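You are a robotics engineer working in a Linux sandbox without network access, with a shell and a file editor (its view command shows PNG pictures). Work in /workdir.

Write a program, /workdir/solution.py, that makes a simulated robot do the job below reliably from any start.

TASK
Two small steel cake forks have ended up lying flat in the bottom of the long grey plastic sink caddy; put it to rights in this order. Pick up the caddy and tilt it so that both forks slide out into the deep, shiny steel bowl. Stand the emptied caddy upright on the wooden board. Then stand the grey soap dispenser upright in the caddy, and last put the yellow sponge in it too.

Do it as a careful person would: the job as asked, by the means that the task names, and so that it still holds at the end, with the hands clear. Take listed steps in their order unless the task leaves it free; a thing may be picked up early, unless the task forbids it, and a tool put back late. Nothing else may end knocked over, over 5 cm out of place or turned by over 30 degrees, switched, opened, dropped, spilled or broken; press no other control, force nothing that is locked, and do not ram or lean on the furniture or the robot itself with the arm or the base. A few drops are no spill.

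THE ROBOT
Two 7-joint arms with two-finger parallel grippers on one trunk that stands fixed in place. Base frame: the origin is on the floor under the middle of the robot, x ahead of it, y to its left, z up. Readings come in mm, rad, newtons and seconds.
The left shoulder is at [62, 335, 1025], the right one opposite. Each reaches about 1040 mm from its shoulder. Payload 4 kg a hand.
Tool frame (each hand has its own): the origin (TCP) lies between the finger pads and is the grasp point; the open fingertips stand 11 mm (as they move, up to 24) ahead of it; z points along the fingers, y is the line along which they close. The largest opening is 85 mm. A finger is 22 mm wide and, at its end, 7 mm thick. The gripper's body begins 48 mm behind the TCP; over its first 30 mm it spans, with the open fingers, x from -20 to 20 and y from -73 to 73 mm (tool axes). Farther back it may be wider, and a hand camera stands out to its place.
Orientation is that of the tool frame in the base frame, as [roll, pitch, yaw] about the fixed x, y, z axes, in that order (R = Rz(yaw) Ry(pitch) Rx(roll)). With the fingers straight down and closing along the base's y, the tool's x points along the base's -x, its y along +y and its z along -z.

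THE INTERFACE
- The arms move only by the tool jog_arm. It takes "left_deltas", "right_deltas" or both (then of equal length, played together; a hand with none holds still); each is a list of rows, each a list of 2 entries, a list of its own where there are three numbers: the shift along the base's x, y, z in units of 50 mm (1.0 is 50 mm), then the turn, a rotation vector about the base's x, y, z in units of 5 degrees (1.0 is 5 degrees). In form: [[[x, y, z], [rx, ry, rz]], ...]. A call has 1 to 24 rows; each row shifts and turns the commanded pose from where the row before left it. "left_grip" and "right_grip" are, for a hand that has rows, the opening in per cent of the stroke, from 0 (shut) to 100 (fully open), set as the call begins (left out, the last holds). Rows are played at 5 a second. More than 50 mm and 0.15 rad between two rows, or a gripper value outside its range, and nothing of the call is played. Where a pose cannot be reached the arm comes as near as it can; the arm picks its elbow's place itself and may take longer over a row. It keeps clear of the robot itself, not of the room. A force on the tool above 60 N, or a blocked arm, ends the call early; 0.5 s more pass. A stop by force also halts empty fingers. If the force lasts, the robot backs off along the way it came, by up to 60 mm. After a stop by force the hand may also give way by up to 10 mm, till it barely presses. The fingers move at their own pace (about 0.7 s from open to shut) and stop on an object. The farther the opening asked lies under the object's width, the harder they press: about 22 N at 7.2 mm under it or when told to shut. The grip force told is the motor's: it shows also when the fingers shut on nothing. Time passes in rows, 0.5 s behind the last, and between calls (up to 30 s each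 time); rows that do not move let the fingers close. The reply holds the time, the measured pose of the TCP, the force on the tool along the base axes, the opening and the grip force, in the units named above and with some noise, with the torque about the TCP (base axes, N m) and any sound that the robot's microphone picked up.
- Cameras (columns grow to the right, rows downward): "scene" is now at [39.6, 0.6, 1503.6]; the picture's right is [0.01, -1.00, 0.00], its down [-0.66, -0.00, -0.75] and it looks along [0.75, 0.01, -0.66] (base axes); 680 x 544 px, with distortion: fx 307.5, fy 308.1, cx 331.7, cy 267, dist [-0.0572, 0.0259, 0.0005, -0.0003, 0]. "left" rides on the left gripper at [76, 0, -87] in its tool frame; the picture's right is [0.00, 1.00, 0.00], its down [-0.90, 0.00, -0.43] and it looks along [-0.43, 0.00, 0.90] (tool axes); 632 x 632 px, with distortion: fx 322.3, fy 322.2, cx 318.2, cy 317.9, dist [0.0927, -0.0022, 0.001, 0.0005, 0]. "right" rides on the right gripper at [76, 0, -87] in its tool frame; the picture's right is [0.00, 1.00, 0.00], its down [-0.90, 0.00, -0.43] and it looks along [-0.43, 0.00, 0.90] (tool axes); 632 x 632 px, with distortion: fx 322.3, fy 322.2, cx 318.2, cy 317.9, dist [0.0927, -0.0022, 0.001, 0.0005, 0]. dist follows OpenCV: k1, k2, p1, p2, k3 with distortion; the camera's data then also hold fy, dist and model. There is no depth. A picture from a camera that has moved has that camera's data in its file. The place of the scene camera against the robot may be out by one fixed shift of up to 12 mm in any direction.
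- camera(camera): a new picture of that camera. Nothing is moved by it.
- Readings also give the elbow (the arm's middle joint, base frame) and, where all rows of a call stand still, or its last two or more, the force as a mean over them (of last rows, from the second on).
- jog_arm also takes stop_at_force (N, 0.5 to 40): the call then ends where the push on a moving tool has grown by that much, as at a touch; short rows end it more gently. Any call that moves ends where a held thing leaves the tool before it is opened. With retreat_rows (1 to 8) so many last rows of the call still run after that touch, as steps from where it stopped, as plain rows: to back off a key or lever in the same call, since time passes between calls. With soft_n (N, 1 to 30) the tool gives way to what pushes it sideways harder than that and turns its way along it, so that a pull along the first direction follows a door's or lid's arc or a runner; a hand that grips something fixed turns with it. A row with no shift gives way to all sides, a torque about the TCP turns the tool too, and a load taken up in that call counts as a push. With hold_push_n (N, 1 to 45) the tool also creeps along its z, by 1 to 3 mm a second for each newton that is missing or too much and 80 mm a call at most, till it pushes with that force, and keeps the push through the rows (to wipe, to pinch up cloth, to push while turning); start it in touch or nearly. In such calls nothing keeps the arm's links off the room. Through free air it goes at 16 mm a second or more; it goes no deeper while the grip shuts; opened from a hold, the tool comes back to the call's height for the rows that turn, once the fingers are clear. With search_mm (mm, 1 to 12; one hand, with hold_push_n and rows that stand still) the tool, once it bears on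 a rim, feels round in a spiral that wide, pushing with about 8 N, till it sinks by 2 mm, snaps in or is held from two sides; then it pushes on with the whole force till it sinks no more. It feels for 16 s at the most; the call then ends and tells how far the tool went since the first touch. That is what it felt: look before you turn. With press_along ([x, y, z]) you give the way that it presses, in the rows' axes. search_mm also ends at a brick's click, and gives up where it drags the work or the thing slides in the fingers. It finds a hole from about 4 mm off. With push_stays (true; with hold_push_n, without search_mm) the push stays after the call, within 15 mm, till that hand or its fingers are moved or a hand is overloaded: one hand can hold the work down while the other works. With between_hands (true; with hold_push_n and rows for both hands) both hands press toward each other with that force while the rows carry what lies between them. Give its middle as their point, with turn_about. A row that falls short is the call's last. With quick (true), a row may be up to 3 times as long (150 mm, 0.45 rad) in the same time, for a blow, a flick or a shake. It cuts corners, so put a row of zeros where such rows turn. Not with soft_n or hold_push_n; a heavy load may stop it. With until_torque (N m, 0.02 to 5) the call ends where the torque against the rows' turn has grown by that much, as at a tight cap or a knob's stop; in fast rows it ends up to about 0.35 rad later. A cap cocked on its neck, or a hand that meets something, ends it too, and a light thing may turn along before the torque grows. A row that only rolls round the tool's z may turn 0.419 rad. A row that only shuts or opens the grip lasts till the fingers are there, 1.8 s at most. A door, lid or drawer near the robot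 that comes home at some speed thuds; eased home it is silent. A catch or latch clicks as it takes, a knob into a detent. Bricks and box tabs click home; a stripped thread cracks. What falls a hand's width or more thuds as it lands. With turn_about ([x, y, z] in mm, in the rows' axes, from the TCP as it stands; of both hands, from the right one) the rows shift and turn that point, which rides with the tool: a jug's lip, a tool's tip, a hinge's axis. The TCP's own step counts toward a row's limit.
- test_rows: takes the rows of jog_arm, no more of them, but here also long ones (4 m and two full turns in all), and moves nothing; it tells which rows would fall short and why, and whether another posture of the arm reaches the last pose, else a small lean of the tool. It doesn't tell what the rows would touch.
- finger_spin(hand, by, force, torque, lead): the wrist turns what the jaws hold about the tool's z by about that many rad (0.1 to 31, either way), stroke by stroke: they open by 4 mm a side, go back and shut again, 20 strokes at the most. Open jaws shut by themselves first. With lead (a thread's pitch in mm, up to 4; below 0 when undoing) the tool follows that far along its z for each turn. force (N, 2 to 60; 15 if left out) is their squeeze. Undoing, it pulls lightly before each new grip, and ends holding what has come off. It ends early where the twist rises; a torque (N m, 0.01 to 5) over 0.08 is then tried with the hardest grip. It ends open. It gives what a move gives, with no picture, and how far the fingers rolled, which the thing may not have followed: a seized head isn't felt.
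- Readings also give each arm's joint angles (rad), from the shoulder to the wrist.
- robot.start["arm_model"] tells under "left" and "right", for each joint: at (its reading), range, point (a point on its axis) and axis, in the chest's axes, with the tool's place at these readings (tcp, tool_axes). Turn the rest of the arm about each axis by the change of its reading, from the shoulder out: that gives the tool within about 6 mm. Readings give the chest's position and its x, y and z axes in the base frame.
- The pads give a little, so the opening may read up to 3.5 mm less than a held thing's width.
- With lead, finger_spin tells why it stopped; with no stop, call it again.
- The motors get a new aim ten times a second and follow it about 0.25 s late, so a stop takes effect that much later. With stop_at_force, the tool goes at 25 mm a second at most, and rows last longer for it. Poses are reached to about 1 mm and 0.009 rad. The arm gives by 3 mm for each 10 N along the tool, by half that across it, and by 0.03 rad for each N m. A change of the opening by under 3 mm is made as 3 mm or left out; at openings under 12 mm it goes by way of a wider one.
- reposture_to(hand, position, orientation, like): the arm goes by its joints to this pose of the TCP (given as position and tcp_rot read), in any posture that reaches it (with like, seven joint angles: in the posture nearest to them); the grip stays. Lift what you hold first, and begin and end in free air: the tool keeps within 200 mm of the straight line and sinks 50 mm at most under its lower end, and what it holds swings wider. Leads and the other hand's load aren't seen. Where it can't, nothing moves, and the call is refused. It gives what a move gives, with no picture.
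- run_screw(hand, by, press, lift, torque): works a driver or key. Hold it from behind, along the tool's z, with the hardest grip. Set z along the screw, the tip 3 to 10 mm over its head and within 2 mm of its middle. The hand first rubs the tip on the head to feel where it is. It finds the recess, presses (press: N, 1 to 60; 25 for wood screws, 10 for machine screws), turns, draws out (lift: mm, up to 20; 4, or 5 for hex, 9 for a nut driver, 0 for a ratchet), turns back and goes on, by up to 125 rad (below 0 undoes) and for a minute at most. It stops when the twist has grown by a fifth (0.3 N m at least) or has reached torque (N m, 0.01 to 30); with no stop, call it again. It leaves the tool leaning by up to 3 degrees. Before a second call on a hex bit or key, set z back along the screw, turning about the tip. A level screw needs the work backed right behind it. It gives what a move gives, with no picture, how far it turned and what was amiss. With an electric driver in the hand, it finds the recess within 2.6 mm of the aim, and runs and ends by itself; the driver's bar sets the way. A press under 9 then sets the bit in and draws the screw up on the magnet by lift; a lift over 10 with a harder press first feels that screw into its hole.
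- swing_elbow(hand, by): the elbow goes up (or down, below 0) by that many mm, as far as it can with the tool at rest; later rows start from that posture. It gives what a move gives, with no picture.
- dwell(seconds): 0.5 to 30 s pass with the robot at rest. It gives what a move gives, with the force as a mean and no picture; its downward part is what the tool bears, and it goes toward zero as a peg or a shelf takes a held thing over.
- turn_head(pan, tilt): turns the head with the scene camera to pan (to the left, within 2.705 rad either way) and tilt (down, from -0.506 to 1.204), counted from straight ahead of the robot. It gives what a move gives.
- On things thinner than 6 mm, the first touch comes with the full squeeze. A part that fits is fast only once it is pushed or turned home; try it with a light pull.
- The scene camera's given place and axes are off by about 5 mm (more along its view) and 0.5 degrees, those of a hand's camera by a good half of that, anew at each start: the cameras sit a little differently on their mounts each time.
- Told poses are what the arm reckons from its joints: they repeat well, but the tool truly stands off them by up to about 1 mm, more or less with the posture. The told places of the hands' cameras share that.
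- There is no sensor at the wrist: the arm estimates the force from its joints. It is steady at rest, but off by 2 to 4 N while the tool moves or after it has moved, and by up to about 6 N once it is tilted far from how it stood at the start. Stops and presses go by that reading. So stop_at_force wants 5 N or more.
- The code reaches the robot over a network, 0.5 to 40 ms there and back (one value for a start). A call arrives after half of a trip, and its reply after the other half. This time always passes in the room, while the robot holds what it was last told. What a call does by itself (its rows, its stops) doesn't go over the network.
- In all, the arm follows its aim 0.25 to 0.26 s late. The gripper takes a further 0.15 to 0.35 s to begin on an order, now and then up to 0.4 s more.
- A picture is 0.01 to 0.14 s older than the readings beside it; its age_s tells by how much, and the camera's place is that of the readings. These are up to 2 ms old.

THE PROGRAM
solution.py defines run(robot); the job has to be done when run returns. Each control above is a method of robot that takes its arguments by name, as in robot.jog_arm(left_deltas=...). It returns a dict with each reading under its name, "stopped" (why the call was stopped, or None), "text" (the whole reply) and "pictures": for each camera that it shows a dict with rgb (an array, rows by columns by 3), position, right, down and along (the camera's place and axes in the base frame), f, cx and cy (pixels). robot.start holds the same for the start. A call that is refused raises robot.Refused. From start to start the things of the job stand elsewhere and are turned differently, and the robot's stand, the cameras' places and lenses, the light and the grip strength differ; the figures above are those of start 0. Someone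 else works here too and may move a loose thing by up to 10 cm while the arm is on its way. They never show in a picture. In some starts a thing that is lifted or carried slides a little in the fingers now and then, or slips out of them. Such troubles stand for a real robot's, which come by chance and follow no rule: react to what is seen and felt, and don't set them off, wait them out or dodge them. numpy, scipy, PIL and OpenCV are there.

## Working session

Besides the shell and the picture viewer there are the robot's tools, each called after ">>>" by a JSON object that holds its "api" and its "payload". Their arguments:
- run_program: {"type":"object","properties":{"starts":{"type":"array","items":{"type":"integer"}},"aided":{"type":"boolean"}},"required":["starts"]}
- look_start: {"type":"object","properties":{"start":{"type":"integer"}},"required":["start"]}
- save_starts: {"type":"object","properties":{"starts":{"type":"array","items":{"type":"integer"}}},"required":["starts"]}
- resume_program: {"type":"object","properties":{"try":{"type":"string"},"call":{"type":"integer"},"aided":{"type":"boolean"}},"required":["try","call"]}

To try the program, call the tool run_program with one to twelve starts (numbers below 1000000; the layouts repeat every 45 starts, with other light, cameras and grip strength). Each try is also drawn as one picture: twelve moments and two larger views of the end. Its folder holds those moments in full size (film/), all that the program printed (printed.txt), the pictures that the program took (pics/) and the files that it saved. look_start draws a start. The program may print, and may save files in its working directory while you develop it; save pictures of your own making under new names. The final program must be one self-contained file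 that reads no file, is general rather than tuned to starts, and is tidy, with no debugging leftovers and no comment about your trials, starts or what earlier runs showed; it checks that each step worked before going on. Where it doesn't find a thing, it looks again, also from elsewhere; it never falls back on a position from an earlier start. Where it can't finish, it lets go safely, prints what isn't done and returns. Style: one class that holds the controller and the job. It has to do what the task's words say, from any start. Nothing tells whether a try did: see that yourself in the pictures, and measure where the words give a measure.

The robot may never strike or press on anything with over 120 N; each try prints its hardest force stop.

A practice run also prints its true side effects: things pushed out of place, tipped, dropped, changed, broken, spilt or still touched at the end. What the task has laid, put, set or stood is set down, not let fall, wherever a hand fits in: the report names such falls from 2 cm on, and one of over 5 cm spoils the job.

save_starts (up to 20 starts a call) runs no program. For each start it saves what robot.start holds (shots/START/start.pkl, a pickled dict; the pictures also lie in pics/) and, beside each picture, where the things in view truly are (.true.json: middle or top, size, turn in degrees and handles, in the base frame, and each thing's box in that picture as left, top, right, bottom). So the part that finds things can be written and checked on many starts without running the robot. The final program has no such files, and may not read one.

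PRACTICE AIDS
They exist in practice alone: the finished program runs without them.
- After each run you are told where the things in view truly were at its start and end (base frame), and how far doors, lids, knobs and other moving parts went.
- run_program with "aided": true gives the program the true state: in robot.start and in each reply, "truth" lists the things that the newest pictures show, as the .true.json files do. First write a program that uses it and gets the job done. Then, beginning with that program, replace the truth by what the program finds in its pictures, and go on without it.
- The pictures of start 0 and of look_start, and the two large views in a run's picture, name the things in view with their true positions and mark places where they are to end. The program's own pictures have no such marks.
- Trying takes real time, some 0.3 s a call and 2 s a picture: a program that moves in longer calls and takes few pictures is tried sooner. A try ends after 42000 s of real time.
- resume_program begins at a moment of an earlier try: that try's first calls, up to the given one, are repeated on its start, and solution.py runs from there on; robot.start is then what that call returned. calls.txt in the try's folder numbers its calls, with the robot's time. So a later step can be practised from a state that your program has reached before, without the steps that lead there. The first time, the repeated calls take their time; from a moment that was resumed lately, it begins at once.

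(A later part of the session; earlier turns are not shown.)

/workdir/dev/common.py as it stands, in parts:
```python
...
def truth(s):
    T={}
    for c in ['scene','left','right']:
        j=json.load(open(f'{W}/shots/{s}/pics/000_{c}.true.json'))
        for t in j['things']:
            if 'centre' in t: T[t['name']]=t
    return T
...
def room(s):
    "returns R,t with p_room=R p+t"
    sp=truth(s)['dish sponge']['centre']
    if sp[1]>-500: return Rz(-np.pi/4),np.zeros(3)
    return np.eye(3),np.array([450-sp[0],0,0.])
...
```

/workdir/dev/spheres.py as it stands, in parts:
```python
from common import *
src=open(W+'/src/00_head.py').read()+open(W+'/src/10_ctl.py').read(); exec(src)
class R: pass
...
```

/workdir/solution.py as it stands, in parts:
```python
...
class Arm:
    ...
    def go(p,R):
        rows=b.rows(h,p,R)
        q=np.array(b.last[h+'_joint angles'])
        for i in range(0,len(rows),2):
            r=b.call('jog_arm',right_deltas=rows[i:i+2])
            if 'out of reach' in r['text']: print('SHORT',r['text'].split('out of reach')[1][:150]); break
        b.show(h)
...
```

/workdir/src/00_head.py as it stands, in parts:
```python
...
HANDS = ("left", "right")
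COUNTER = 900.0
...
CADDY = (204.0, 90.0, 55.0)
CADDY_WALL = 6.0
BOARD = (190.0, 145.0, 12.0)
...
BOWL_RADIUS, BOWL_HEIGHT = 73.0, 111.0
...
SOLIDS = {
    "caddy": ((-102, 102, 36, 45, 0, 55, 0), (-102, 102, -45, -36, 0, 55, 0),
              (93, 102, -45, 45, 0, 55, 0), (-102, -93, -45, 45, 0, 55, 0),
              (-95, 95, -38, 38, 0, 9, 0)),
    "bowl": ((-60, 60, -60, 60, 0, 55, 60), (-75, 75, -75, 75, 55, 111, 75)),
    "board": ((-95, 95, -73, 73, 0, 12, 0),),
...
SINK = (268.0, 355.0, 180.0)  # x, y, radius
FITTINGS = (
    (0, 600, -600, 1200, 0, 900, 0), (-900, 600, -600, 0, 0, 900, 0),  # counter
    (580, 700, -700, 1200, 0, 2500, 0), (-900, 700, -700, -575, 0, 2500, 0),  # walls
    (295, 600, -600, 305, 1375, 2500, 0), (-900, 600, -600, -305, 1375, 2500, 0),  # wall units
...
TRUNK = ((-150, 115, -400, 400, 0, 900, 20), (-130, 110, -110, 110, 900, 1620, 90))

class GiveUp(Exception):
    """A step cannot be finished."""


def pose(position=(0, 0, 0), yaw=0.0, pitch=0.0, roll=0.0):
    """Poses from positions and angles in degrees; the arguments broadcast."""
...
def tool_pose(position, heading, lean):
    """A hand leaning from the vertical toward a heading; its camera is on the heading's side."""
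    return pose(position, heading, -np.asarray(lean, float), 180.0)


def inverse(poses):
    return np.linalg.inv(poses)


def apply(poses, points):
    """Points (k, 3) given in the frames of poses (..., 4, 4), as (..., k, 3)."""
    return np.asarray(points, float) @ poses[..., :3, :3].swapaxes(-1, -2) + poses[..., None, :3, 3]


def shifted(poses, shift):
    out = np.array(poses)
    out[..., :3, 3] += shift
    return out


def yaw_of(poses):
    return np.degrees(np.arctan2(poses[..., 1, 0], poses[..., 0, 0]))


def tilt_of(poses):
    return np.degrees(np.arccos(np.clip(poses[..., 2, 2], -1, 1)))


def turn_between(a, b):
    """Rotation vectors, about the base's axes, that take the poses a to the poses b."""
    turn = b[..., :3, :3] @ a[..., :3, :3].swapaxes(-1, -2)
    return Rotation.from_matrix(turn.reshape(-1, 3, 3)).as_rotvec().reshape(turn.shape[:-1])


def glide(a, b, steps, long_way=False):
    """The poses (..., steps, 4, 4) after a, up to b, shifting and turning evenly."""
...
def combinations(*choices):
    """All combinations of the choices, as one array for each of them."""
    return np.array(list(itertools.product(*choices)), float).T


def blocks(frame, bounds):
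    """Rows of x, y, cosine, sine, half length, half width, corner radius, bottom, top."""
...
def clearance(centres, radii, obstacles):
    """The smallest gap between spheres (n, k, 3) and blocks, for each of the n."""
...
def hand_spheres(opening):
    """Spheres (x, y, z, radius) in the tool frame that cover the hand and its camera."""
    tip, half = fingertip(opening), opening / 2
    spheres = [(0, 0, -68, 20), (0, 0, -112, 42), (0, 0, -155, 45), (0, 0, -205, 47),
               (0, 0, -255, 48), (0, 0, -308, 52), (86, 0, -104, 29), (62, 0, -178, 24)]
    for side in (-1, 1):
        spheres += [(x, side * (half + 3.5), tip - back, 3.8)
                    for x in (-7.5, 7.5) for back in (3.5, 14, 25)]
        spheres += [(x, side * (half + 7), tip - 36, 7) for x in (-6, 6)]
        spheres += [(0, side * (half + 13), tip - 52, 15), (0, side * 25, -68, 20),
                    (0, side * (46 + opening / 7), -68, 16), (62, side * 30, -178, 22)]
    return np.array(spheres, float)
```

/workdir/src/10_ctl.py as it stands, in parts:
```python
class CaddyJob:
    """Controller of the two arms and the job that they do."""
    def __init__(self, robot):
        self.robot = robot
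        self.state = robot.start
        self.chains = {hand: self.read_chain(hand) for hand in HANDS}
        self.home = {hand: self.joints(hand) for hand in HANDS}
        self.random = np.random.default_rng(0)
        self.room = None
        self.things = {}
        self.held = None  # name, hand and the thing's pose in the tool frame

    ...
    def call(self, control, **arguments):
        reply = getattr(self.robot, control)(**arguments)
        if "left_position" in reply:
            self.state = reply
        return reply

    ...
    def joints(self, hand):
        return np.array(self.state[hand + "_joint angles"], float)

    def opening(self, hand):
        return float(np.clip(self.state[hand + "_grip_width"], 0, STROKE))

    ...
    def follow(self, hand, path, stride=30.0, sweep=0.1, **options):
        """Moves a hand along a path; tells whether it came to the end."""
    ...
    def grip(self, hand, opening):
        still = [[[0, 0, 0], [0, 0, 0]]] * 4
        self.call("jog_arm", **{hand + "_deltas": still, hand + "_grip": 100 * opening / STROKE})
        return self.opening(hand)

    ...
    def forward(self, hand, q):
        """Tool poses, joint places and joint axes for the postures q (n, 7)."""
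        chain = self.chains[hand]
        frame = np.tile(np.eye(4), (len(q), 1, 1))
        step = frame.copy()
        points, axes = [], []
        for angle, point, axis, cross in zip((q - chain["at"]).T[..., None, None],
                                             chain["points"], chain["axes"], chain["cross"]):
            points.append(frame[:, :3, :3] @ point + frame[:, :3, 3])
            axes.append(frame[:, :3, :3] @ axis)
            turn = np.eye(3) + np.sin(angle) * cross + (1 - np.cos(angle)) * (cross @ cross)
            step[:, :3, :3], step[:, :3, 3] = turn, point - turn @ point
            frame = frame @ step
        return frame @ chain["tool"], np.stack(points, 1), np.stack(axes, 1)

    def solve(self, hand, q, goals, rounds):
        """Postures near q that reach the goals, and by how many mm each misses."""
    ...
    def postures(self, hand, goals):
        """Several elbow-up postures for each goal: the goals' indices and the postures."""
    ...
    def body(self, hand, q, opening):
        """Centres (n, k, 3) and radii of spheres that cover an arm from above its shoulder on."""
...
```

View /workdir/pics/z.png

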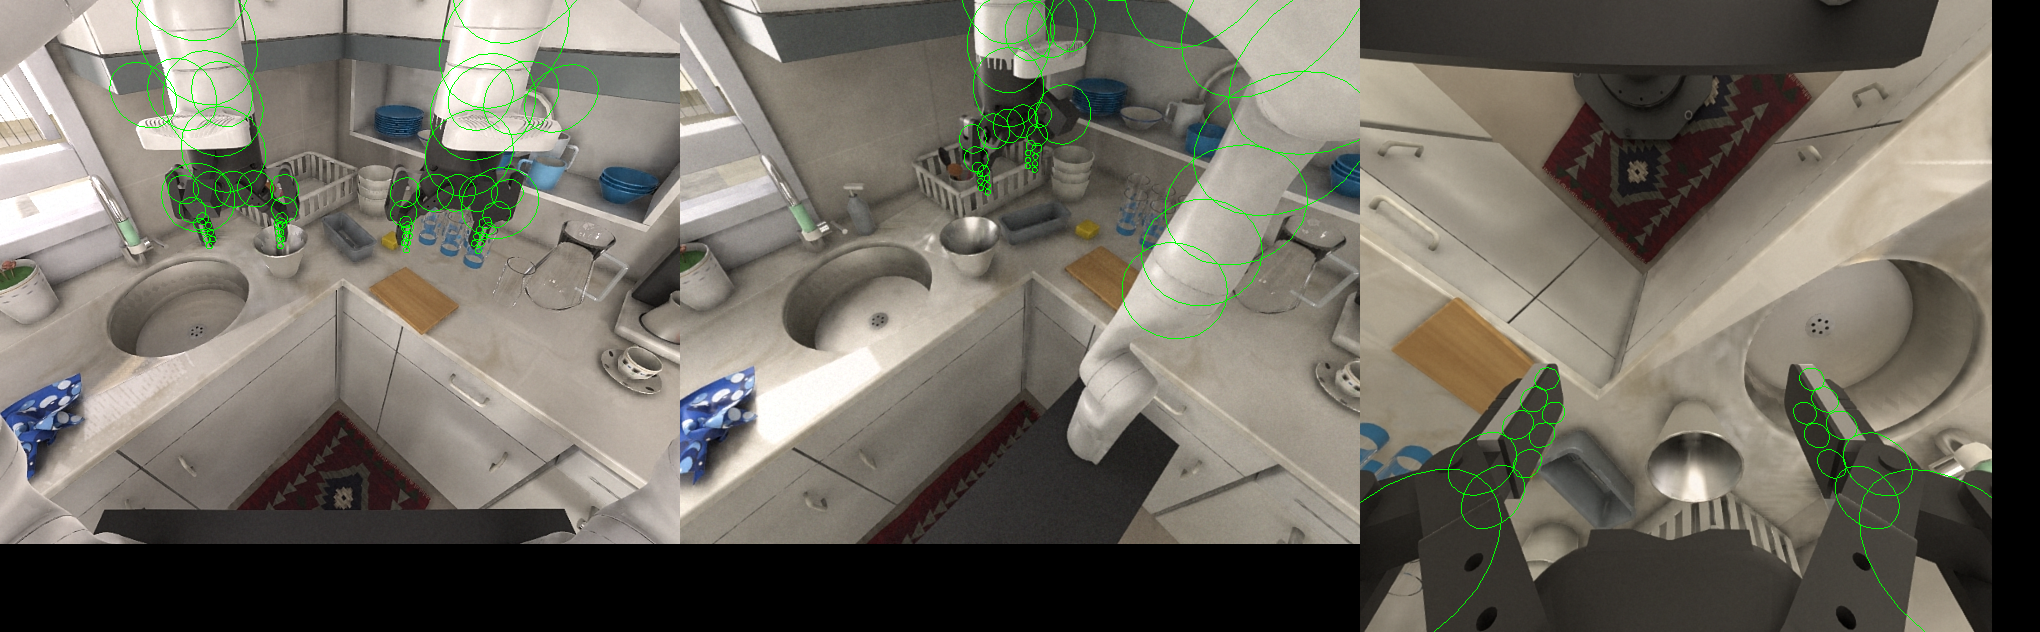

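```bash
cd /workdir && python3 - <<'E'
s=open('src/00_head.py').read()
s=s.replace("(86, 0, -104, 29), (62, 0, -178, 24)]","(83, 0, -98, 27), (58, 0, -155, 22)]")
s=s.replace("(0, side * (46 + opening / 7), -68, 16), (62, side * 30, -178, 22)]","(0, side * (46 + opening / 7), -66, 17), (0, side * 50, -86, 18),\n                    (58, side * 30, -155, 20)]")
s=s.replace('''FITTINGS = (
    (0, 600, -600, 1200, 0, 900, 0), (-900, 600, -600, 0, 0, 900, 0),  # counter
''','''WORKTOP = ((0, 600, -600, 1200, 0, 900, 0), (-900, 600, -600, 0, 0, 900, 0))
FITTINGS = (
''')
s=s.replace('''

class GiveUp''','''
UNFIT = 100.0  # a plan that costs this much collides or is out of reach


class GiveUp''')
s+='''
def load_spheres(name):
    """Spheres (x, y, z, radius) in a thing's frame that outline it while it is carried."""
    if name == "caddy":
        return np.c_[combinations((-92, -46, 0, 46, 92), (-35, 35), (10, 45)).T, np.full(20, 10.0)]
    if name == "sponge":
        return np.c_[combinations((-13, 13), (-10, 10), (15,)).T, np.full(4, 15.0)]
    return np.array([(0, 0, 18, 28), (0, 0, 70, 28), (0, 0, 112, 18), (0, 0, 152, 13),
                     (34, 0, 152, 13)], float)


def penalty(gap, comfortable):
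    """Nothing for a comfortable gap, rising as it narrows, unfit once it is gone."""
    return np.where(gap < 0, UNFIT - gap, 10 * (1 - gap / comfortable).clip(0) ** 2)


def cheapest(cost, count):
    order = np.argsort(cost)[:count]
    return order[cost[order] < UNFIT]


def backed(tools, distance):
    return tools @ pose((0, 0, -distance))


def chain(start, *goals_and_steps):
    """One path from start through (goal, steps) legs."""
    legs = []
    for goal, steps in goals_and_steps:
        legs.append(glide(start, goal, steps))
        start = goal
    return np.concatenate(legs, -3)

'''
open('src/00_head.py','w').write(s)
s=open('src/10_ctl.py').read()
s=s.replace("chain = self.chains[hand]","arm = self.arms[hand]").replace('chain["','arm["').replace("self.chains","self.arms").replace("read_chain","read_arm")
open('src/10_ctl.py','w').write(s)
E
cat > src/20_plan.py <<'E'
    # ---------------------------------------------------------------------------- planning

    def surroundings(self, hand):
        """The blocks of everything that stays put while this hand works."""
        other = HANDS[hand == "left"]
        centres, radii = self.body(other, self.joints(other)[None], self.opening(other))
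        bulky = [(x - r, x + r, y - r, y + r, z - r, z + r, r)
                 for (x, y, z), r in zip(centres[0], radii + 10) if r > 24]
        return np.concatenate([blocks(self.room, FITTINGS), blocks(pose(), [*TRUNK, *bulky])])

    def strain(self, hand, q, opening, fixed, load=None, near=(), absent=()):
        """The cost of postures for coming close to things or to the joints' ends.

        load is a carried thing's name and its poses in the tool frame. The hand may come as
        close as it likes to the things in near; those in absent are left out.
        """
        centres, radii = self.body(hand, q, opening)
        low, high = self.arms[hand]["range"].T
        cost = penalty(np.minimum(q - low, high - q).min(1) - 0.04, 0.4)
        cost += penalty(q[:, 3] - 0.3, 0.4)
        bulky = radii > 10
        cost += penalty(clearance(centres[:, bulky], radii[bulky], blocks(self.room, WORKTOP)) - 6, 30)
        cost += penalty(centres[:, 4, 2] - 1120, 120)
        all_centres, all_radii = centres, radii
        if load:
            spheres = load_spheres(load[0])
            carried = apply(self.forward(hand, q)[0] @ load[1], spheres[:, :3])
            all_centres, all_radii = np.concatenate([centres, carried], 1), np.r_[radii, spheres[:, 3]]
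            absent = (*absent, load[0])
        gap = clearance(all_centres[:, :len(radii)], radii, fixed)
        cost += penalty(gap, 40)
        if load:
            cost += penalty(clearance(carried, spheres[:, 3], fixed) + 15, 30)
        for name, place in self.things.items():
            if name in absent:
                continue
            solid = blocks(place, SOLIDS[name])
            cost += penalty(clearance(centres, radii, solid), 4 if name in near else 30)
            if load and name not in near:
                cost += penalty(clearance(carried, spheres[:, 3], solid) + 5, 15)
        return cost

    def trace(self, hand, q, paths, opening, load=None, **scene):
        """Follows paths (n, t, 4, 4) in thought; gives the last postures and the worst costs."""
        q, worst = q.copy(), np.zeros(len(q))
        fixed = self.surroundings(hand)
        for goals in paths.swapaxes(0, 1):
            live = np.flatnonzero(worst < UNFIT)
            if not len(live):
                break
            q[live], miss = self.solve(hand, q[live], goals[live], 2)
            carried = load and (load[0], np.broadcast_to(load[1], (len(q), 4, 4))[live])
            cost = self.strain(hand, q[live], opening, fixed, carried, **scene)
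            worst[live] = np.maximum(worst[live], cost + UNFIT * (miss > 3))
        return q, worst

    def routes(self, hand, goal, opening, load=None):
        """Ways through joint space from here to a posture, the best first."""
        here = self.joints(hand)
        low, high = self.arms[hand]["range"].T
        fixed = self.surroundings(hand)
        share = np.linspace(0, 1, 9)[1:, None]
        for spread, count in ((0.0, 1), (0.3, 150), (0.6, 400)):
            middle = self.random.uniform(0.2, 0.8, (count, 1)) * (goal - here) + here
            middle = (middle + spread * self.random.normal(size=(count, 7))).clip(low + 0.1, high - 0.1)
            steps = np.concatenate([here + (middle - here)[:, None] * share,
                                    middle[:, None] + (goal - middle)[:, None] * share], 1)
            ends = self.strain(hand, np.array([here, goal]), opening, fixed, load)
            costs = self.strain(hand, steps.reshape(-1, 7), opening, fixed, load).reshape(count, -1)
            length = np.linalg.norm(np.diff(steps, axis=1), axis=2).sum(1)
            cost = (costs.max(1) - ends.max()).clip(0) + length
            cost += UNFIT * (costs[:, 1:].max(1) >= UNFIT)
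            for best in cheapest(cost, 2):
                if spread == 0 and cost[best] - length[best] < 2:
                    yield [goal]
                elif spread:
                    yield [middle[best], goal]

    def travel(self, hand, goal, opening=None):
        """Takes an arm through free air to a posture; tells whether it got there."""
        if opening is not None and abs(self.opening(hand) - opening) > 3:
            self.grip(hand, opening)
        load = self.held and self.held[1] == hand and (self.held[0], self.held[2])
        for _ in range(3):
            route = next(self.routes(hand, goal, self.opening(hand), load), None)
            if route is None:
                return False
            if all(self.swing(hand, stop) for stop in route):
                return True
        return False

    def swing(self, hand, goal):
        """Goes straight through joint space, in legs so short that the arm takes no other way."""
        here = self.joints(hand)
        legs = int(np.abs(goal - here)[:6].max() / 0.7) + 1
        for stop in np.linspace(here, goal, legs + 1)[1:]:
            tool = self.forward(hand, stop[None])[0][0]
            try:
                reply = self.call("reposture_to", hand=hand, position=tool[:3, 3].tolist(),
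                                  orientation=Rotation.from_matrix(tool[:3, :3]).as_euler("xyz").tolist(),
                                  like=stop.tolist())
            except self.robot.Refused as refusal:
                print("REFUSED", refusal)
                return False
            if reply["stopped"]:
                return False
        return np.abs(self.joints(hand) - goal).max() < 0.5

    def make_room_for(self, hand):
        """Parks the other arm beside the trunk."""
        other = HANDS[hand == "left"]
        side = 1 if other == "left" else -1
        x, y, _ = self.tool(other)[:3, 3]
        if side * y > 300 and x < 400 and self.tool(other)[2, 3] > 1100:
            return
        x, heading = combinations((220, 300), range(0, 360, 45))
        self.go_to_best(other, tool_pose(np.c_[x, 0 * x + 430 * side, 0 * x + 1230], heading, 0))

    def go_to_best(self, hand, tools, extra=0.0, opening=None):
        """Takes a hand to whichever of some poses is easiest; tells whether it got to one."""
        index, q = self.postures(hand, tools)
        if not len(index):
            return False
        cost = self.strain(hand, q, opening or self.opening(hand), self.surroundings(hand))
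        cost += np.broadcast_to(extra, len(tools))[index]
        cost += np.linalg.norm(q - self.joints(hand), axis=1)
        return any(self.travel(hand, q[best], opening) for best in cheapest(cost, 3))

    def plan_grasp(self, name, grasps, liking, opening, onward):
        """Chooses hand, posture and grasp (a tool pose in the thing's frame) for a whole errand.

        onward(hand, postures, tool poses, the thing's poses in the tool) prices what follows.
        """
        options = []
        for hand in HANDS:
            tools = self.things[name] @ grasps
            index, first = self.postures(hand, backed(tools, STANDOFF))
            if not len(index):
                continue
            tools = tools[index]
            q, cost = self.trace(hand, first, glide(backed(tools, STANDOFF), tools, 5), opening,
                                 near=(name,))
            cost += liking[index]
            ranked = cheapest(cost, len(cost))
            kinds = np.c_[index, np.round(q[:, 2] / 0.8), np.sign(q[:, 5]), np.round(q[:, 6] / 3)][ranked]
            keep = ranked[np.sort(np.unique(kinds, axis=0, return_index=True)[1])][:24]
            if len(keep):
                rest = onward(hand, q[keep], tools[keep], inverse(grasps[index[keep]]))
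                options += [(total, hand, first[k], grasps[index[k]])
                            for k, total in zip(keep, cost[keep] + rest) if total < UNFIT]
        return sorted(options, key=lambda option: option[0])

    def plan_delivery(self, hand, q, tools, grips, name, goals, liking, near):
        """For each start, the cheapest way to carry a thing to one of the goals and let go.

        Gives the costs and the tool's paths down to where the thing stands.
        """
        start, goal, rise, long_way = combinations(
            range(len(q)), range(len(goals)), CARRY_HEIGHTS, (0, 1)).astype(int)
        begins, ends = (tools @ grips)[start], goals[goal]
        angle = np.linalg.norm(turn_between(begins, ends), axis=1)
        usable = (long_way == 0) | (angle > 2.2)
        start, goal, rise, long_way, begins, ends, angle = (
            values[usable] for values in (start, goal, rise, long_way, begins, ends, angle))
        floor = COUNTER + rise
        lifted = raised(begins, name, np.maximum(floor, lowest(begins, name)))
        above = raised(ends, name, np.maximum(floor, ends[:, 2, 3] + 70))
        across = glide(lifted, above, 12, long_way == 1)
        across = raised(across, name, np.linspace(lowest(lifted, name), lowest(above, name), 13).T[:, 1:])
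        carry = np.concatenate([glide(begins, lifted, 2), across], 1) @ inverse(grips)[start, None]
        down = glide(above, ends, 3) @ inverse(grips)[start, None]
        load, width = (name, grips[start]), HOLDS[name][0]
        q, first = self.trace(hand, q[start], carry, width, load)
        q, second = self.trace(hand, q, down, width, load, near=near, cost=first)
        away = glide(down[:, -1], backed(down[:, -1], STANDOFF), 3)
        _, third = self.trace(hand, q, away, HOLDS[name][1], near=near, absent=(name,), cost=second)
        cost = third + liking[goal] + 0.7 * np.where(long_way, 2 * np.pi - angle, angle) + rise / 100
        best = [np.flatnonzero(start == k)[cost[start == k].argmin()] for k in range(start.max() + 1)]
        return cost[best], np.concatenate([carry, down], 1)[best]

    def pouring_poses(self, heading, tilts):
        """Poses of the caddy with its lower end over the near side of the bowl's mouth."""
        bowl = self.things["bowl"][:3, 3]
        hinge = pose(bowl, np.asarray(heading, float)[..., None]) @ pose((-POUR_BACK, 0, 0), 0, tilts)
        places = hinge @ pose((CADDY_WALL - CADDY[0] / 2, 0, -CADDY_WALL))
        return raised(places, "caddy", bowl[2] + BOWL_HEIGHT + POUR_GAP)

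    def plan_pour(self, hand, q, tools, grips):
        """For each start, the cheapest way to pour and then to reach the board.

        Gives the costs, the tool's paths to the start of the pour and the pour's headings.
        """
        start, heading, long_way = combinations(range(len(q)), range(0, 360, 15), (0, 1))
        start = start.astype(int)
        begins, pours = (tools @ grips)[start], self.pouring_poses(heading, POUR_TILTS)
        angle = np.linalg.norm(turn_between(begins, pours[:, 0]), axis=1)
        floor = lowest(pours[:, 0], "caddy")
        lifted = raised(begins, "caddy", np.maximum(floor + 8, lowest(begins, "caddy")))
        across = glide(lifted, pours[:, 0], 14, long_way == 1)
        across = raised(across, "caddy", np.linspace(lowest(lifted, "caddy"), floor, 15).T[:, 1:])
        spills = tilt_of(across).max(1) > max(POUR_TILTS[0], tilt_of(begins).max()) + 5
        paths = np.concatenate([glide(begins, lifted, 3), across, pours[:, 1:]], 1)
        paths = paths @ inverse(grips)[start, None]
        q, cost = self.trace(hand, q[start], paths, HOLDS["caddy"][0], ("caddy", grips[start]),
                             cost=UNFIT * spills)
        cost += 0.7 * np.where(long_way, 2 * np.pi - angle, angle)
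        count = max(1, 24 // (start.max() + 1))
        keep = np.concatenate([np.flatnonzero(start == k)[np.argsort(cost[start == k])[:count]]
                               for k in range(start.max() + 1)])
        cost[keep] += self.plan_delivery(hand, q[keep], paths[keep, -1], grips[start[keep]],
                                         "caddy", *self.goals("caddy"))[0]
        best = keep.reshape(-1, count)[np.arange(len(keep) // count), cost[keep].reshape(-1, count).argmin(1)]
        return cost[best], paths[best, :1 - len(POUR_TILTS)], heading[best]

    def grasps(self, name):
        """Tool poses in a thing's frame by which it can be taken, and a cost for each."""
        if name == "caddy":
            end, side, lean, flipped = combinations((0, 180), (-1, 1), (15, 30, 40, 50), (0, 1))
            height = CADDY[2] - np.minimum(48 * np.cos(np.radians(lean)) - 20 * np.sin(np.radians(lean)) - 10, 12)
            wall = np.array(CADDY[:2]) / 2 - CADDY_WALL / 2 - 1
            turn = pose(yaw=180 * flipped)
            by_side = tool_pose(np.c_[0 * side - 55, side * wall[1], height], 0, lean) @ turn
            by_end = tool_pose(np.c_[0 * side - wall[0], 0 * side, height], 90 * side, lean) @ turn
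            liking = 0.04 * np.abs(lean - 35) + 3 * flipped
            return (np.concatenate([pose(yaw=end) @ by_side, pose(yaw=end) @ by_end]),
                    np.r_[liking, liking + 8])
        if name == "dispenser":
            heading, lean = combinations(range(0, 360, 12), (50, 60, 70, 80))
            return tool_pose((0, 0, 72), heading, lean), 0.04 * np.abs(lean - 65)
        heading, lean = combinations(range(0, 360, 90), (-25, -12, 0, 12, 25, 38))
        return tool_pose((0, 0, 29), heading, lean), 0.05 * np.abs(lean - 8)

    def goals(self, name):
        """Where a thing may end, a cost for each place, and what the hand comes near there."""
        if name == "caddy":
            yaw = np.arange(0, 360, 15)
            return (self.things["board"] @ pose((0, 0, BOARD[2]), yaw),
                    6 * np.abs(np.sin(np.radians(yaw))), ("board",))
        caddy = self.things["caddy"]
        if name == "dispenser":
            end, yaw = combinations((-1, 1), range(0, 360, 20))
            inward = (-end * np.cos(np.radians(yaw))).clip(0)
            return caddy @ pose(np.c_[50 * end, 0 * end, 0 * end + CADDY_WALL], yaw), 3 * inward, ("caddy",)
        end = -np.sign((inverse(caddy) @ self.things["dispenser"])[0, 3])
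        along, yaw = combinations((32, 44, 54), range(0, 360, 90))
        return (caddy @ pose(np.c_[along * end, 0 * yaw, 0 * yaw + CADDY_WALL], yaw),
                0.05 * np.abs(along - 44), ("caddy",))

E
python3 - <<'E'
s=open('/workdir/src/20_plan.py').read()
s=s.replace('''def trace(self, hand, q, paths, opening, load=None, **scene):''','''def trace(self, hand, q, paths, opening, load=None, cost=0.0, **scene):''')
s=s.replace("q, worst = q.copy(), np.zeros(len(q))","q, worst = q.copy(), np.zeros(len(q)) + cost")
s=s.replace('''        all_centres, all_radii = centres, radii
''','').replace('''            all_centres, all_radii = np.concatenate([centres, carried], 1), np.r_[radii, spheres[:, 3]]
''','').replace('''        gap = clearance(all_centres[:, :len(radii)], radii, fixed)
        cost += penalty(gap, 40)
        if load:
''','').replace('''        if load:
            spheres = load''','''        cost += penalty(clearance(centres, radii, fixed), 40)
        if load:
            spheres = load''')
open('/workdir/src/20_plan.py','w').write(s)
s=open('/workdir/src/00_head.py').read()
s=s.replace('''
UNFIT =''','''
# How each thing is held: its width in the fingers, the opening to come and go with, the squeeze.
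HOLDS = {"caddy": (6.0, 28.0, 0.0), "dispenser": (56.0, 78.0, 0.0), "sponge": (42.0, 54.0, 36.0)}
STANDOFF = 100.0  # how far back along the fingers a grasp begins and ends
CARRY_HEIGHTS = (75, 135)
POUR_TILTS = (70, 82, 94, 106, 118)
POUR_BACK = 88.0  # the end of the caddy's floor stays this far short of the bowl's middle
POUR_GAP = 12.0
UNFIT =''')
s=s.replace('''def penalty(''','''def lowest(places, name):
    spheres = load_spheres(name)
    if name == "dispenser":
        return np.minimum(places[..., 2, 3], apply(places, spheres[:, :3])[..., 2].min(-1) - 18)
    return (apply(places, spheres[:, :3])[..., 2] - spheres[:, 3]).min(-1)


def raised(places, name, floor):
    """The places, moved up or down until the thing's lowest point is at the floor."""
    return shifted(places, (floor - lowest(places, name))[..., None] * (0, 0, 1))


def penalty(''')
open('/workdir/src/00_head.py','w').write(s)
E
cat > dev/plantest.py <<'E'
from common import *
import time
exec(''.join(open(W+'/src/'+f).read() for f in('00_head.py','10_ctl.py','20_plan.py')))
NAMES={'caddy':'sink caddy','bowl':'small steel mixing bowl','board':'sandwich board','sponge':'dish sponge','dispenser':'washing-up liquid dispenser'}
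def setup(s):
    class R: pass
    R.start=start(s); j=CaddyJob(R); Rr,t=room(s)
    M=np.eye(4);M[:3,:3]=Rr;M[:3,3]=t
    j.room=inverse(M)@pose((447,-480,0))
    for k,n in NAMES.items():
        T=truth(s)[n]; yaw=T.get('yaw',yaw_of(j.room)+90)
        j.things[k]=pose((*T['centre'][:2],900),yaw-90*(k=='dispenser'))
    for h,y in(('left',430),('right',-430)):
        if abs(j.tool(h)[1,3])<300:
            i,q=j.postures(h,tool_pose((250,y,1230),np.array([0.]),0)); j.state[h+'_joint angles']=q[np.abs(q[:,2]).argmin()]
    return j
def desc(j,name,o):
    c,h,q,g=o; t=j.things[name]@g; z=t[:3,2]
    return '%5.1f %s g%s lean %2.0f az %4.0f cam%+d'%(c,h[0],g[:3,3].round().astype(int),np.degrees(np.arccos(-z[2])),np.degrees(np.arctan2(z[1],z[0])),np.sign(t[2,0]))
if __name__=='__main__':
  for s in map(int,sys.argv[1:]):
    j=setup(s); t=time.time(); G,L=j.grasps('caddy')
    def onward(h,q,tools,grips):
        flip=pose(yaw=180*(inverse(grips)[:,0,3]>0))
        return j.plan_pour(h,q,tools,grips@flip)[0]
    o=j.plan_grasp('caddy',G,L,28,onward)
    line='%2d %2d %s'%(s,len(o),desc(j,'caddy',o[0]) if o else 'NONE')
    j.things['caddy']=j.things['board']@pose((0,0,12))
    for name in('dispenser','sponge'):
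        G,L=j.grasps(name)
        o=j.plan_grasp(name,G,L,HOLDS[name][1],lambda h,q,tools,grips:j.plan_delivery(h,q,tools,grips,name,*j.goals(name))[0])
        line+=' | %2d %s'%(len(o),desc(j,name,o[0]) if o else 'NONE')
        j.things['dispenser']=j.things['caddy']@pose((50,0,6))
    print(line,'%.0fs'%(time.time()-t),flush=True)
E
cd dev && export OMP_NUM_THREADS=1 OPENBLAS_NUM_THREADS=1; (python3 plantest.py $(seq 0 17) > /tmp/a.txt 2>&1 &  python3 plantest.py $(seq 18 34) > /tmp/b.txt 2>&1; wait); cat /tmp/a.txt /tmp/b.txt
```

```text
 0  7  12.7 l g[98  0 43] lean 40 az  -60 cam+1 | 23  10.3 l g[ 0  0 72] lean 60 az   21 cam+1 |  0 NONE 1s
 1 12   8.4 r g[-55 -41  43] lean 15 az -102 cam+1 | 24  11.3 r g[ 0  0 72] lean 70 az   -1 cam+1 |  0 NONE 1s
 2 11  17.2 l g[98  0 43] lean 30 az  -42 cam+1 | 24   8.7 l g[ 0  0 72] lean 60 az   37 cam+1 |  3  20.9 r g[ 0  0 29] lean 38 az  -45 cam+1 2s
 3 19   5.0 r g[ 55 -41  43] lean 15 az  -71 cam+1 | 20  11.7 r g[ 0  0 72] lean 60 az   28 cam+1 |  0 NONE 1s
 4 16   6.9 r g[-55 -41  43] lean 15 az -107 cam+1 | 21  15.1 r g[ 0  0 72] lean 60 az   44 cam+1 |  8  21.8 r g[ 0  0 29] lean 25 az  -90 cam-1 2s
 5  3  12.8 r g[98  0 49] lean 50 az   32 cam+1 | 23  11.9 l g[ 0  0 72] lean 70 az  -28 cam+1 |  0 NONE 1s
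 6 17   8.3 r g[ 55 -41  43] lean 30 az   12 cam+1 | 17  12.4 r g[ 0  0 72] lean 60 az    9 cam+1 | 12  19.8 r g[ 0  0 29] lean 25 az  -90 cam-1 2s
 7  6  14.8 l g[98  0 43] lean 40 az  -53 cam+1 | 24  12.4 l g[ 0  0 72] lean 60 az  -20 cam+1 |  4  22.9 r g[ 0  0 29] lean 38 az  -45 cam+1 2s
 8  0 NONE | 24  10.6 l g[ 0  0 72] lean 60 az   26 cam+1 |  0 NONE 1s
 9 16  12.9 r g[98  0 49] lean 50 az   56 cam+1 | 24  10.0 l g[ 0  0 72] lean 60 az   17 cam+1 |  0 NONE 2s
10  6  16.1 r g[98  0 49] lean 50 az   54 cam+1 | 20   9.4 l g[ 0  0 72] lean 60 az   40 cam+1 |  0 NONE 1s
11  3  15.5 l g[-98   0  43] lean 30 az  -45 cam+1 | 24  10.4 l g[ 0  0 72] lean 60 az   22 cam+1 |  3  18.3 r g[ 0  0 29] lean 38 az  -45 cam+1 1s
12 17  14.3 l g[-98   0  43] lean 40 az  -40 cam+1 | 23  10.3 l g[ 0  0 72] lean 70 az   -6 cam+1 |  3  17.3 r g[ 0  0 29] lean 38 az  -45 cam+1 2s
13 15  13.4 l g[-98   0  43] lean 40 az  -33 cam+1 | 21  10.4 l g[ 0  0 72] lean 60 az   62 cam+1 |  4  17.5 r g[ 0  0 29] lean 38 az  -45 cam+1 1s
14 10   4.9 r g[-55 -41  43] lean 15 az -116 cam+1 | 24  10.8 r g[ 0  0 72] lean 60 az  -26 cam+1 | 10  21.8 r g[ 0  0 29] lean 25 az  -90 cam-1 2s
15  4  25.6 r g[98  0 49] lean 50 az   32 cam+1 | 23  10.6 l g[ 0  0 72] lean 60 az   59 cam+1 |  3  18.4 r g[ 0  0 29] lean 38 az  -45 cam+1 1s
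16 18   5.6 r g[-55  41  43] lean 30 az   32 cam+1 | 24  11.2 r g[ 0  0 72] lean 60 az  -21 cam+1 | 12  17.1 r g[ 0  0 29] lean 38 az  -90 cam+1 2s
17 16   5.9 r g[ 55 -41  43] lean 15 az  -76 cam+1 | 22  11.0 r g[ 0  0 72] lean 70 az  -28 cam+1 | 13  16.8 r g[ 0  0 29] lean 38 az  -90 cam+1 2s
18 11  16.2 r g[-98   0  43] lean 40 az   49 cam+1 | 24  10.5 l g[ 0  0 72] lean 60 az   23 cam+1 |  0 NONE 1s
19  6  16.5 r g[-98   0  49] lean 50 az   47 cam+1 |  0 NONE |  0 NONE 1s
20 11  13.3 l g[98  0 49] lean 50 az  -42 cam+1 | 22  10.3 l g[ 0  0 72] lean 70 az  -17 cam+1 |  0 NONE 2s
21  6  14.1 r g[98  0 49] lean 50 az   38 cam+1 | 24  10.3 l g[ 0  0 72] lean 60 az   17 cam+1 |  0 NONE 1s
22 16  12.0 r g[55 41 49] lean 50 az  -92 cam+1 | 21  10.8 r g[ 0  0 72] lean 50 az    6 cam+1 | 15  16.6 r g[ 0  0 29] lean 38 az  -90 cam+1 1s
23 11  13.9 l g[98  0 43] lean 40 az  -42 cam+1 | 24   9.2 l g[ 0  0 72] lean 60 az   32 cam+1 |  0 NONE 1s
24 21   5.3 r g[ 55 -41  43] lean 15 az  -49 cam+1 | 23  11.7 r g[ 0  0 72] lean 60 az  -23 cam+1 |  5  20.6 r g[ 0  0 29] lean 25 az  -90 cam-1 2s
25 15   8.7 r g[-55 -41  43] lean 15 az  -12 cam+1 | 30  10.8 r g[ 0  0 72] lean 60 az  -72 cam+1 |  9  23.9 r g[ 0  0 29] lean 25 az  -90 cam-1 2s
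26 13  12.2 l g[98  0 43] lean 40 az  -39 cam+1 | 24   9.3 l g[ 0  0 72] lean 60 az   30 cam+1 |  3  17.1 r g[ 0  0 29] lean 38 az  -45 cam+1 2s
27 18  12.5 r g[98  0 43] lean 40 az   47 cam+1 | 17  15.0 l g[ 0  0 72] lean 70 az  -44 cam+1 |  0 NONE 1s
28  9  14.4 l g[-98   0  43] lean 30 az  -47 cam+1 | 23   9.2 l g[ 0  0 72] lean 60 az   33 cam+1 |  0 NONE 1s
29 17   5.3 r g[-55  41  43] lean 30 az   18 cam+1 | 23  11.4 r g[ 0  0 72] lean 60 az   30 cam+1 |  4  27.8 r g[ 0  0 29] lean 25 az  -90 cam-1 2s
30 16   7.4 r g[-55  41  43] lean 15 az   -3 cam+1 |  0 NONE | 13  18.9 r g[ 0  0 29] lean 38 az  -90 cam+1 1s
31 20   4.7 r g[-55  41  43] lean 30 az  -84 cam+1 | 24  13.3 r g[ 0  0 72] lean 50 az   -0 cam+1 |  0 NONE 2s
32 13  12.9 r g[-55 -41  43] lean 15 az  -12 cam+1 | 16  15.4 r g[ 0  0 72] lean 60 az  -16 cam+1 |  3  27.0 r g[ 0  0 29] lean 25 az  -90 cam+1 1s
33  6  18.1 r g[-98   0  43] lean 40 az    9 cam+1 | 23  10.4 l g[ 0  0 72] lean 60 az   34 cam+1 |  0 NONE 1s
34  8  14.2 r g[55 41 43] lean 15 az  -11 cam+1 | 18  11.5 r g[ 0  0 72] lean 50 az   -0 cam+1 |  7  26.1 r g[ 0  0 29] lean 25 az  -90 cam-1 1s
```

```bash
cd /workdir && cat > src/40_job.py <<'E'
    # --------------------------------------------------------------------------------- the job

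    def grip_on(self, name, grasps):
        """The thing's poses in the tool frame; the caddy's x points away from the hand."""
        grips = inverse(grasps)
        return grips @ pose(yaw=180.0 * (grasps[..., 0, 3] > 0)) if name == "caddy" else grips

    def pick_up(self, name):
        def onward(hand, q, tools, grips):
            if name == "caddy":
                return self.plan_pour(hand, q, tools, self.grip_on(name, inverse(grips)))[0]
            return self.plan_delivery(hand, q, tools, grips, name, *self.goals(name))[0]

        width, wide, squeeze = HOLDS[name]
        for _ in range(5):
            options = self.plan_grasp(name, *self.grasps(name), wide, onward)
            if not options:
                raise GiveUp(f"no way to take the {name}")
            _, hand, q, grasp = options[0]
            print("grasp", name, hand, grasp[:3, 3].round(), q.round(2))
            self.make_room_for(hand)
            if not self.travel(hand, q, wide):
                print("travel failed")
                continue
            self.locate(name, hand)
            goal = self.things[name] @ grasp
            self.follow(hand, np.array([backed(goal, STANDOFF), backed(goal, 40)]))
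            self.locate(name, hand)
            self.follow(hand, goal, stride=12)
            print("width", self.grip(hand, squeeze), self.state[hand + "_force"], self.state[hand + "_grip_force"])
            self.held = (name, hand, self.grip_on(name, inverse(self.things[name]) @ self.tool(hand)))
            return hand

    def pour(self, hand):
        self.follow(hand, shifted(self.tool(hand), (0, 0, 30)), stride=10)
        self.check_load()
        grip = self.held[2]
        cost, paths, headings = self.plan_pour(hand, self.joints(hand)[None], self.tool(hand)[None], grip[None])
        print("pour", cost, headings, self.joints(hand))
        print(self.follow(hand, paths[0], sweep=0.09))
        self.check_load()
        print(self.follow(hand, self.pouring_poses(headings[0], POUR_TILTS) @ inverse(grip), stride=10, sweep=0.04))
        print(self.state["text"].split("elbow")[-1][:400])
        self.check_load()

    def deliver(self, name, hand):
        cost, paths = self.plan_delivery(hand, self.joints(hand)[None], self.tool(hand)[None],
                                         self.held[2][None], name, *self.goals(name))
        print("deliver", cost, self.joints(hand))
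        print(self.follow(hand, paths[0, :-3]))
        self.check_load()
        end = paths[0, -1]
        self.follow(hand, shifted(end, (0, 0, 20)), stride=15)
        self.follow(hand, end, stride=5, stop_at_force=10)
        print("down", self.state["stopped"], self.state[hand + "_force"], (self.tool(hand) - end)[:3, 3].round(1))
        self.grip(hand, HOLDS[name][1])
        self.things[name], self.held = self.tool(hand) @ self.held[2], None
        self.follow(hand, backed(self.tool(hand), STANDOFF), stride=20)
        self.locate(name, hand)

    def run(self):
        try:
            self.survey()
            hand = self.pick_up("caddy")
            self.pour(hand)
            self.deliver("caddy", hand)
            for name in ("dispenser", "sponge"):
                hand = self.pick_up(name)
                self.follow(hand, shifted(self.tool(hand), (0, 0, 30)), stride=10)
                self.check_load()
                self.deliver(name, hand)
        except GiveUp as trouble:
            print("Not done:", trouble)

E
cat > src/30_aided.py <<'E'
    NAMES={'caddy':'sink caddy','bowl':'small steel mixing bowl','board':'sandwich board','sponge':'dish sponge','dispenser':'washing-up liquid dispenser'}
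    def take_truth(self, truth):
        T={t['name']:t for t in truth if 'centre' in t}
        for k,n in self.NAMES.items():
            if n in T and not (self.held and self.held[0]==k):
                t=T[n]
                if k=='sponge':
                    c=np.array(t['corners']); d=c[1]-c[0]
                    self.things[k]=pose((*t['centre'][:2],t['top_z']-30),np.degrees(np.arctan2(d[1],d[0]))+(0 if np.linalg.norm(d)>np.linalg.norm(c[2]-c[1]) else 90))
                else: self.things[k]=pose((*t['centre'][:2],t['foot_top_z'][0]),t['yaw']-90*(k=='dispenser'))
        return T
    def survey(self):
        T=self.take_truth(self.robot.start['truth']); sp=T['dish sponge']['centre']
        self.room=(pose(yaw=45) if sp[1]>-500 else pose((sp[0]-450,0,0)))@pose((447,-480,0))
    def locate(self,name,hand):
        r=self.call('camera',camera=hand); self.take_truth(r['truth'])
    def check_load(self):
        name,hand,grip=self.held
        r=self.call('camera',camera=hand); T=self.take_truth(r['truth'])
        p=self.tool(hand)@grip; h={'caddy':27.5,'dispenser':62.5,'sponge':15}[name]
        t=T.get(self.NAMES[name],{})
        print('  load',name,'exp',apply(p,[(0,0,h)])[0].round(),yaw_of(p).round(),tilt_of(p).round(),'true',t.get('centre'),t.get('yaw'),t.get('tilt'),'w',self.opening(hand),self.state[hand+'_force'],self.state[hand+'_wrist_torque'])
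        if name=='caddy':
            print('   forks',[(apply(inverse(p),[t['centre']])[0].round().tolist(),t['tilt']) for t in r['truth'] if t['name']=='cake fork'])
            self.call('camera',camera='scene')

E
cat > src/90_tail.py <<'E'

def run(robot):
    CaddyJob(robot).run()
E
cat src/00_head.py src/10_ctl.py src/20_plan.py src/30_aided.py src/40_job.py src/90_tail.py > solution.py
```

```text
(no output)
```

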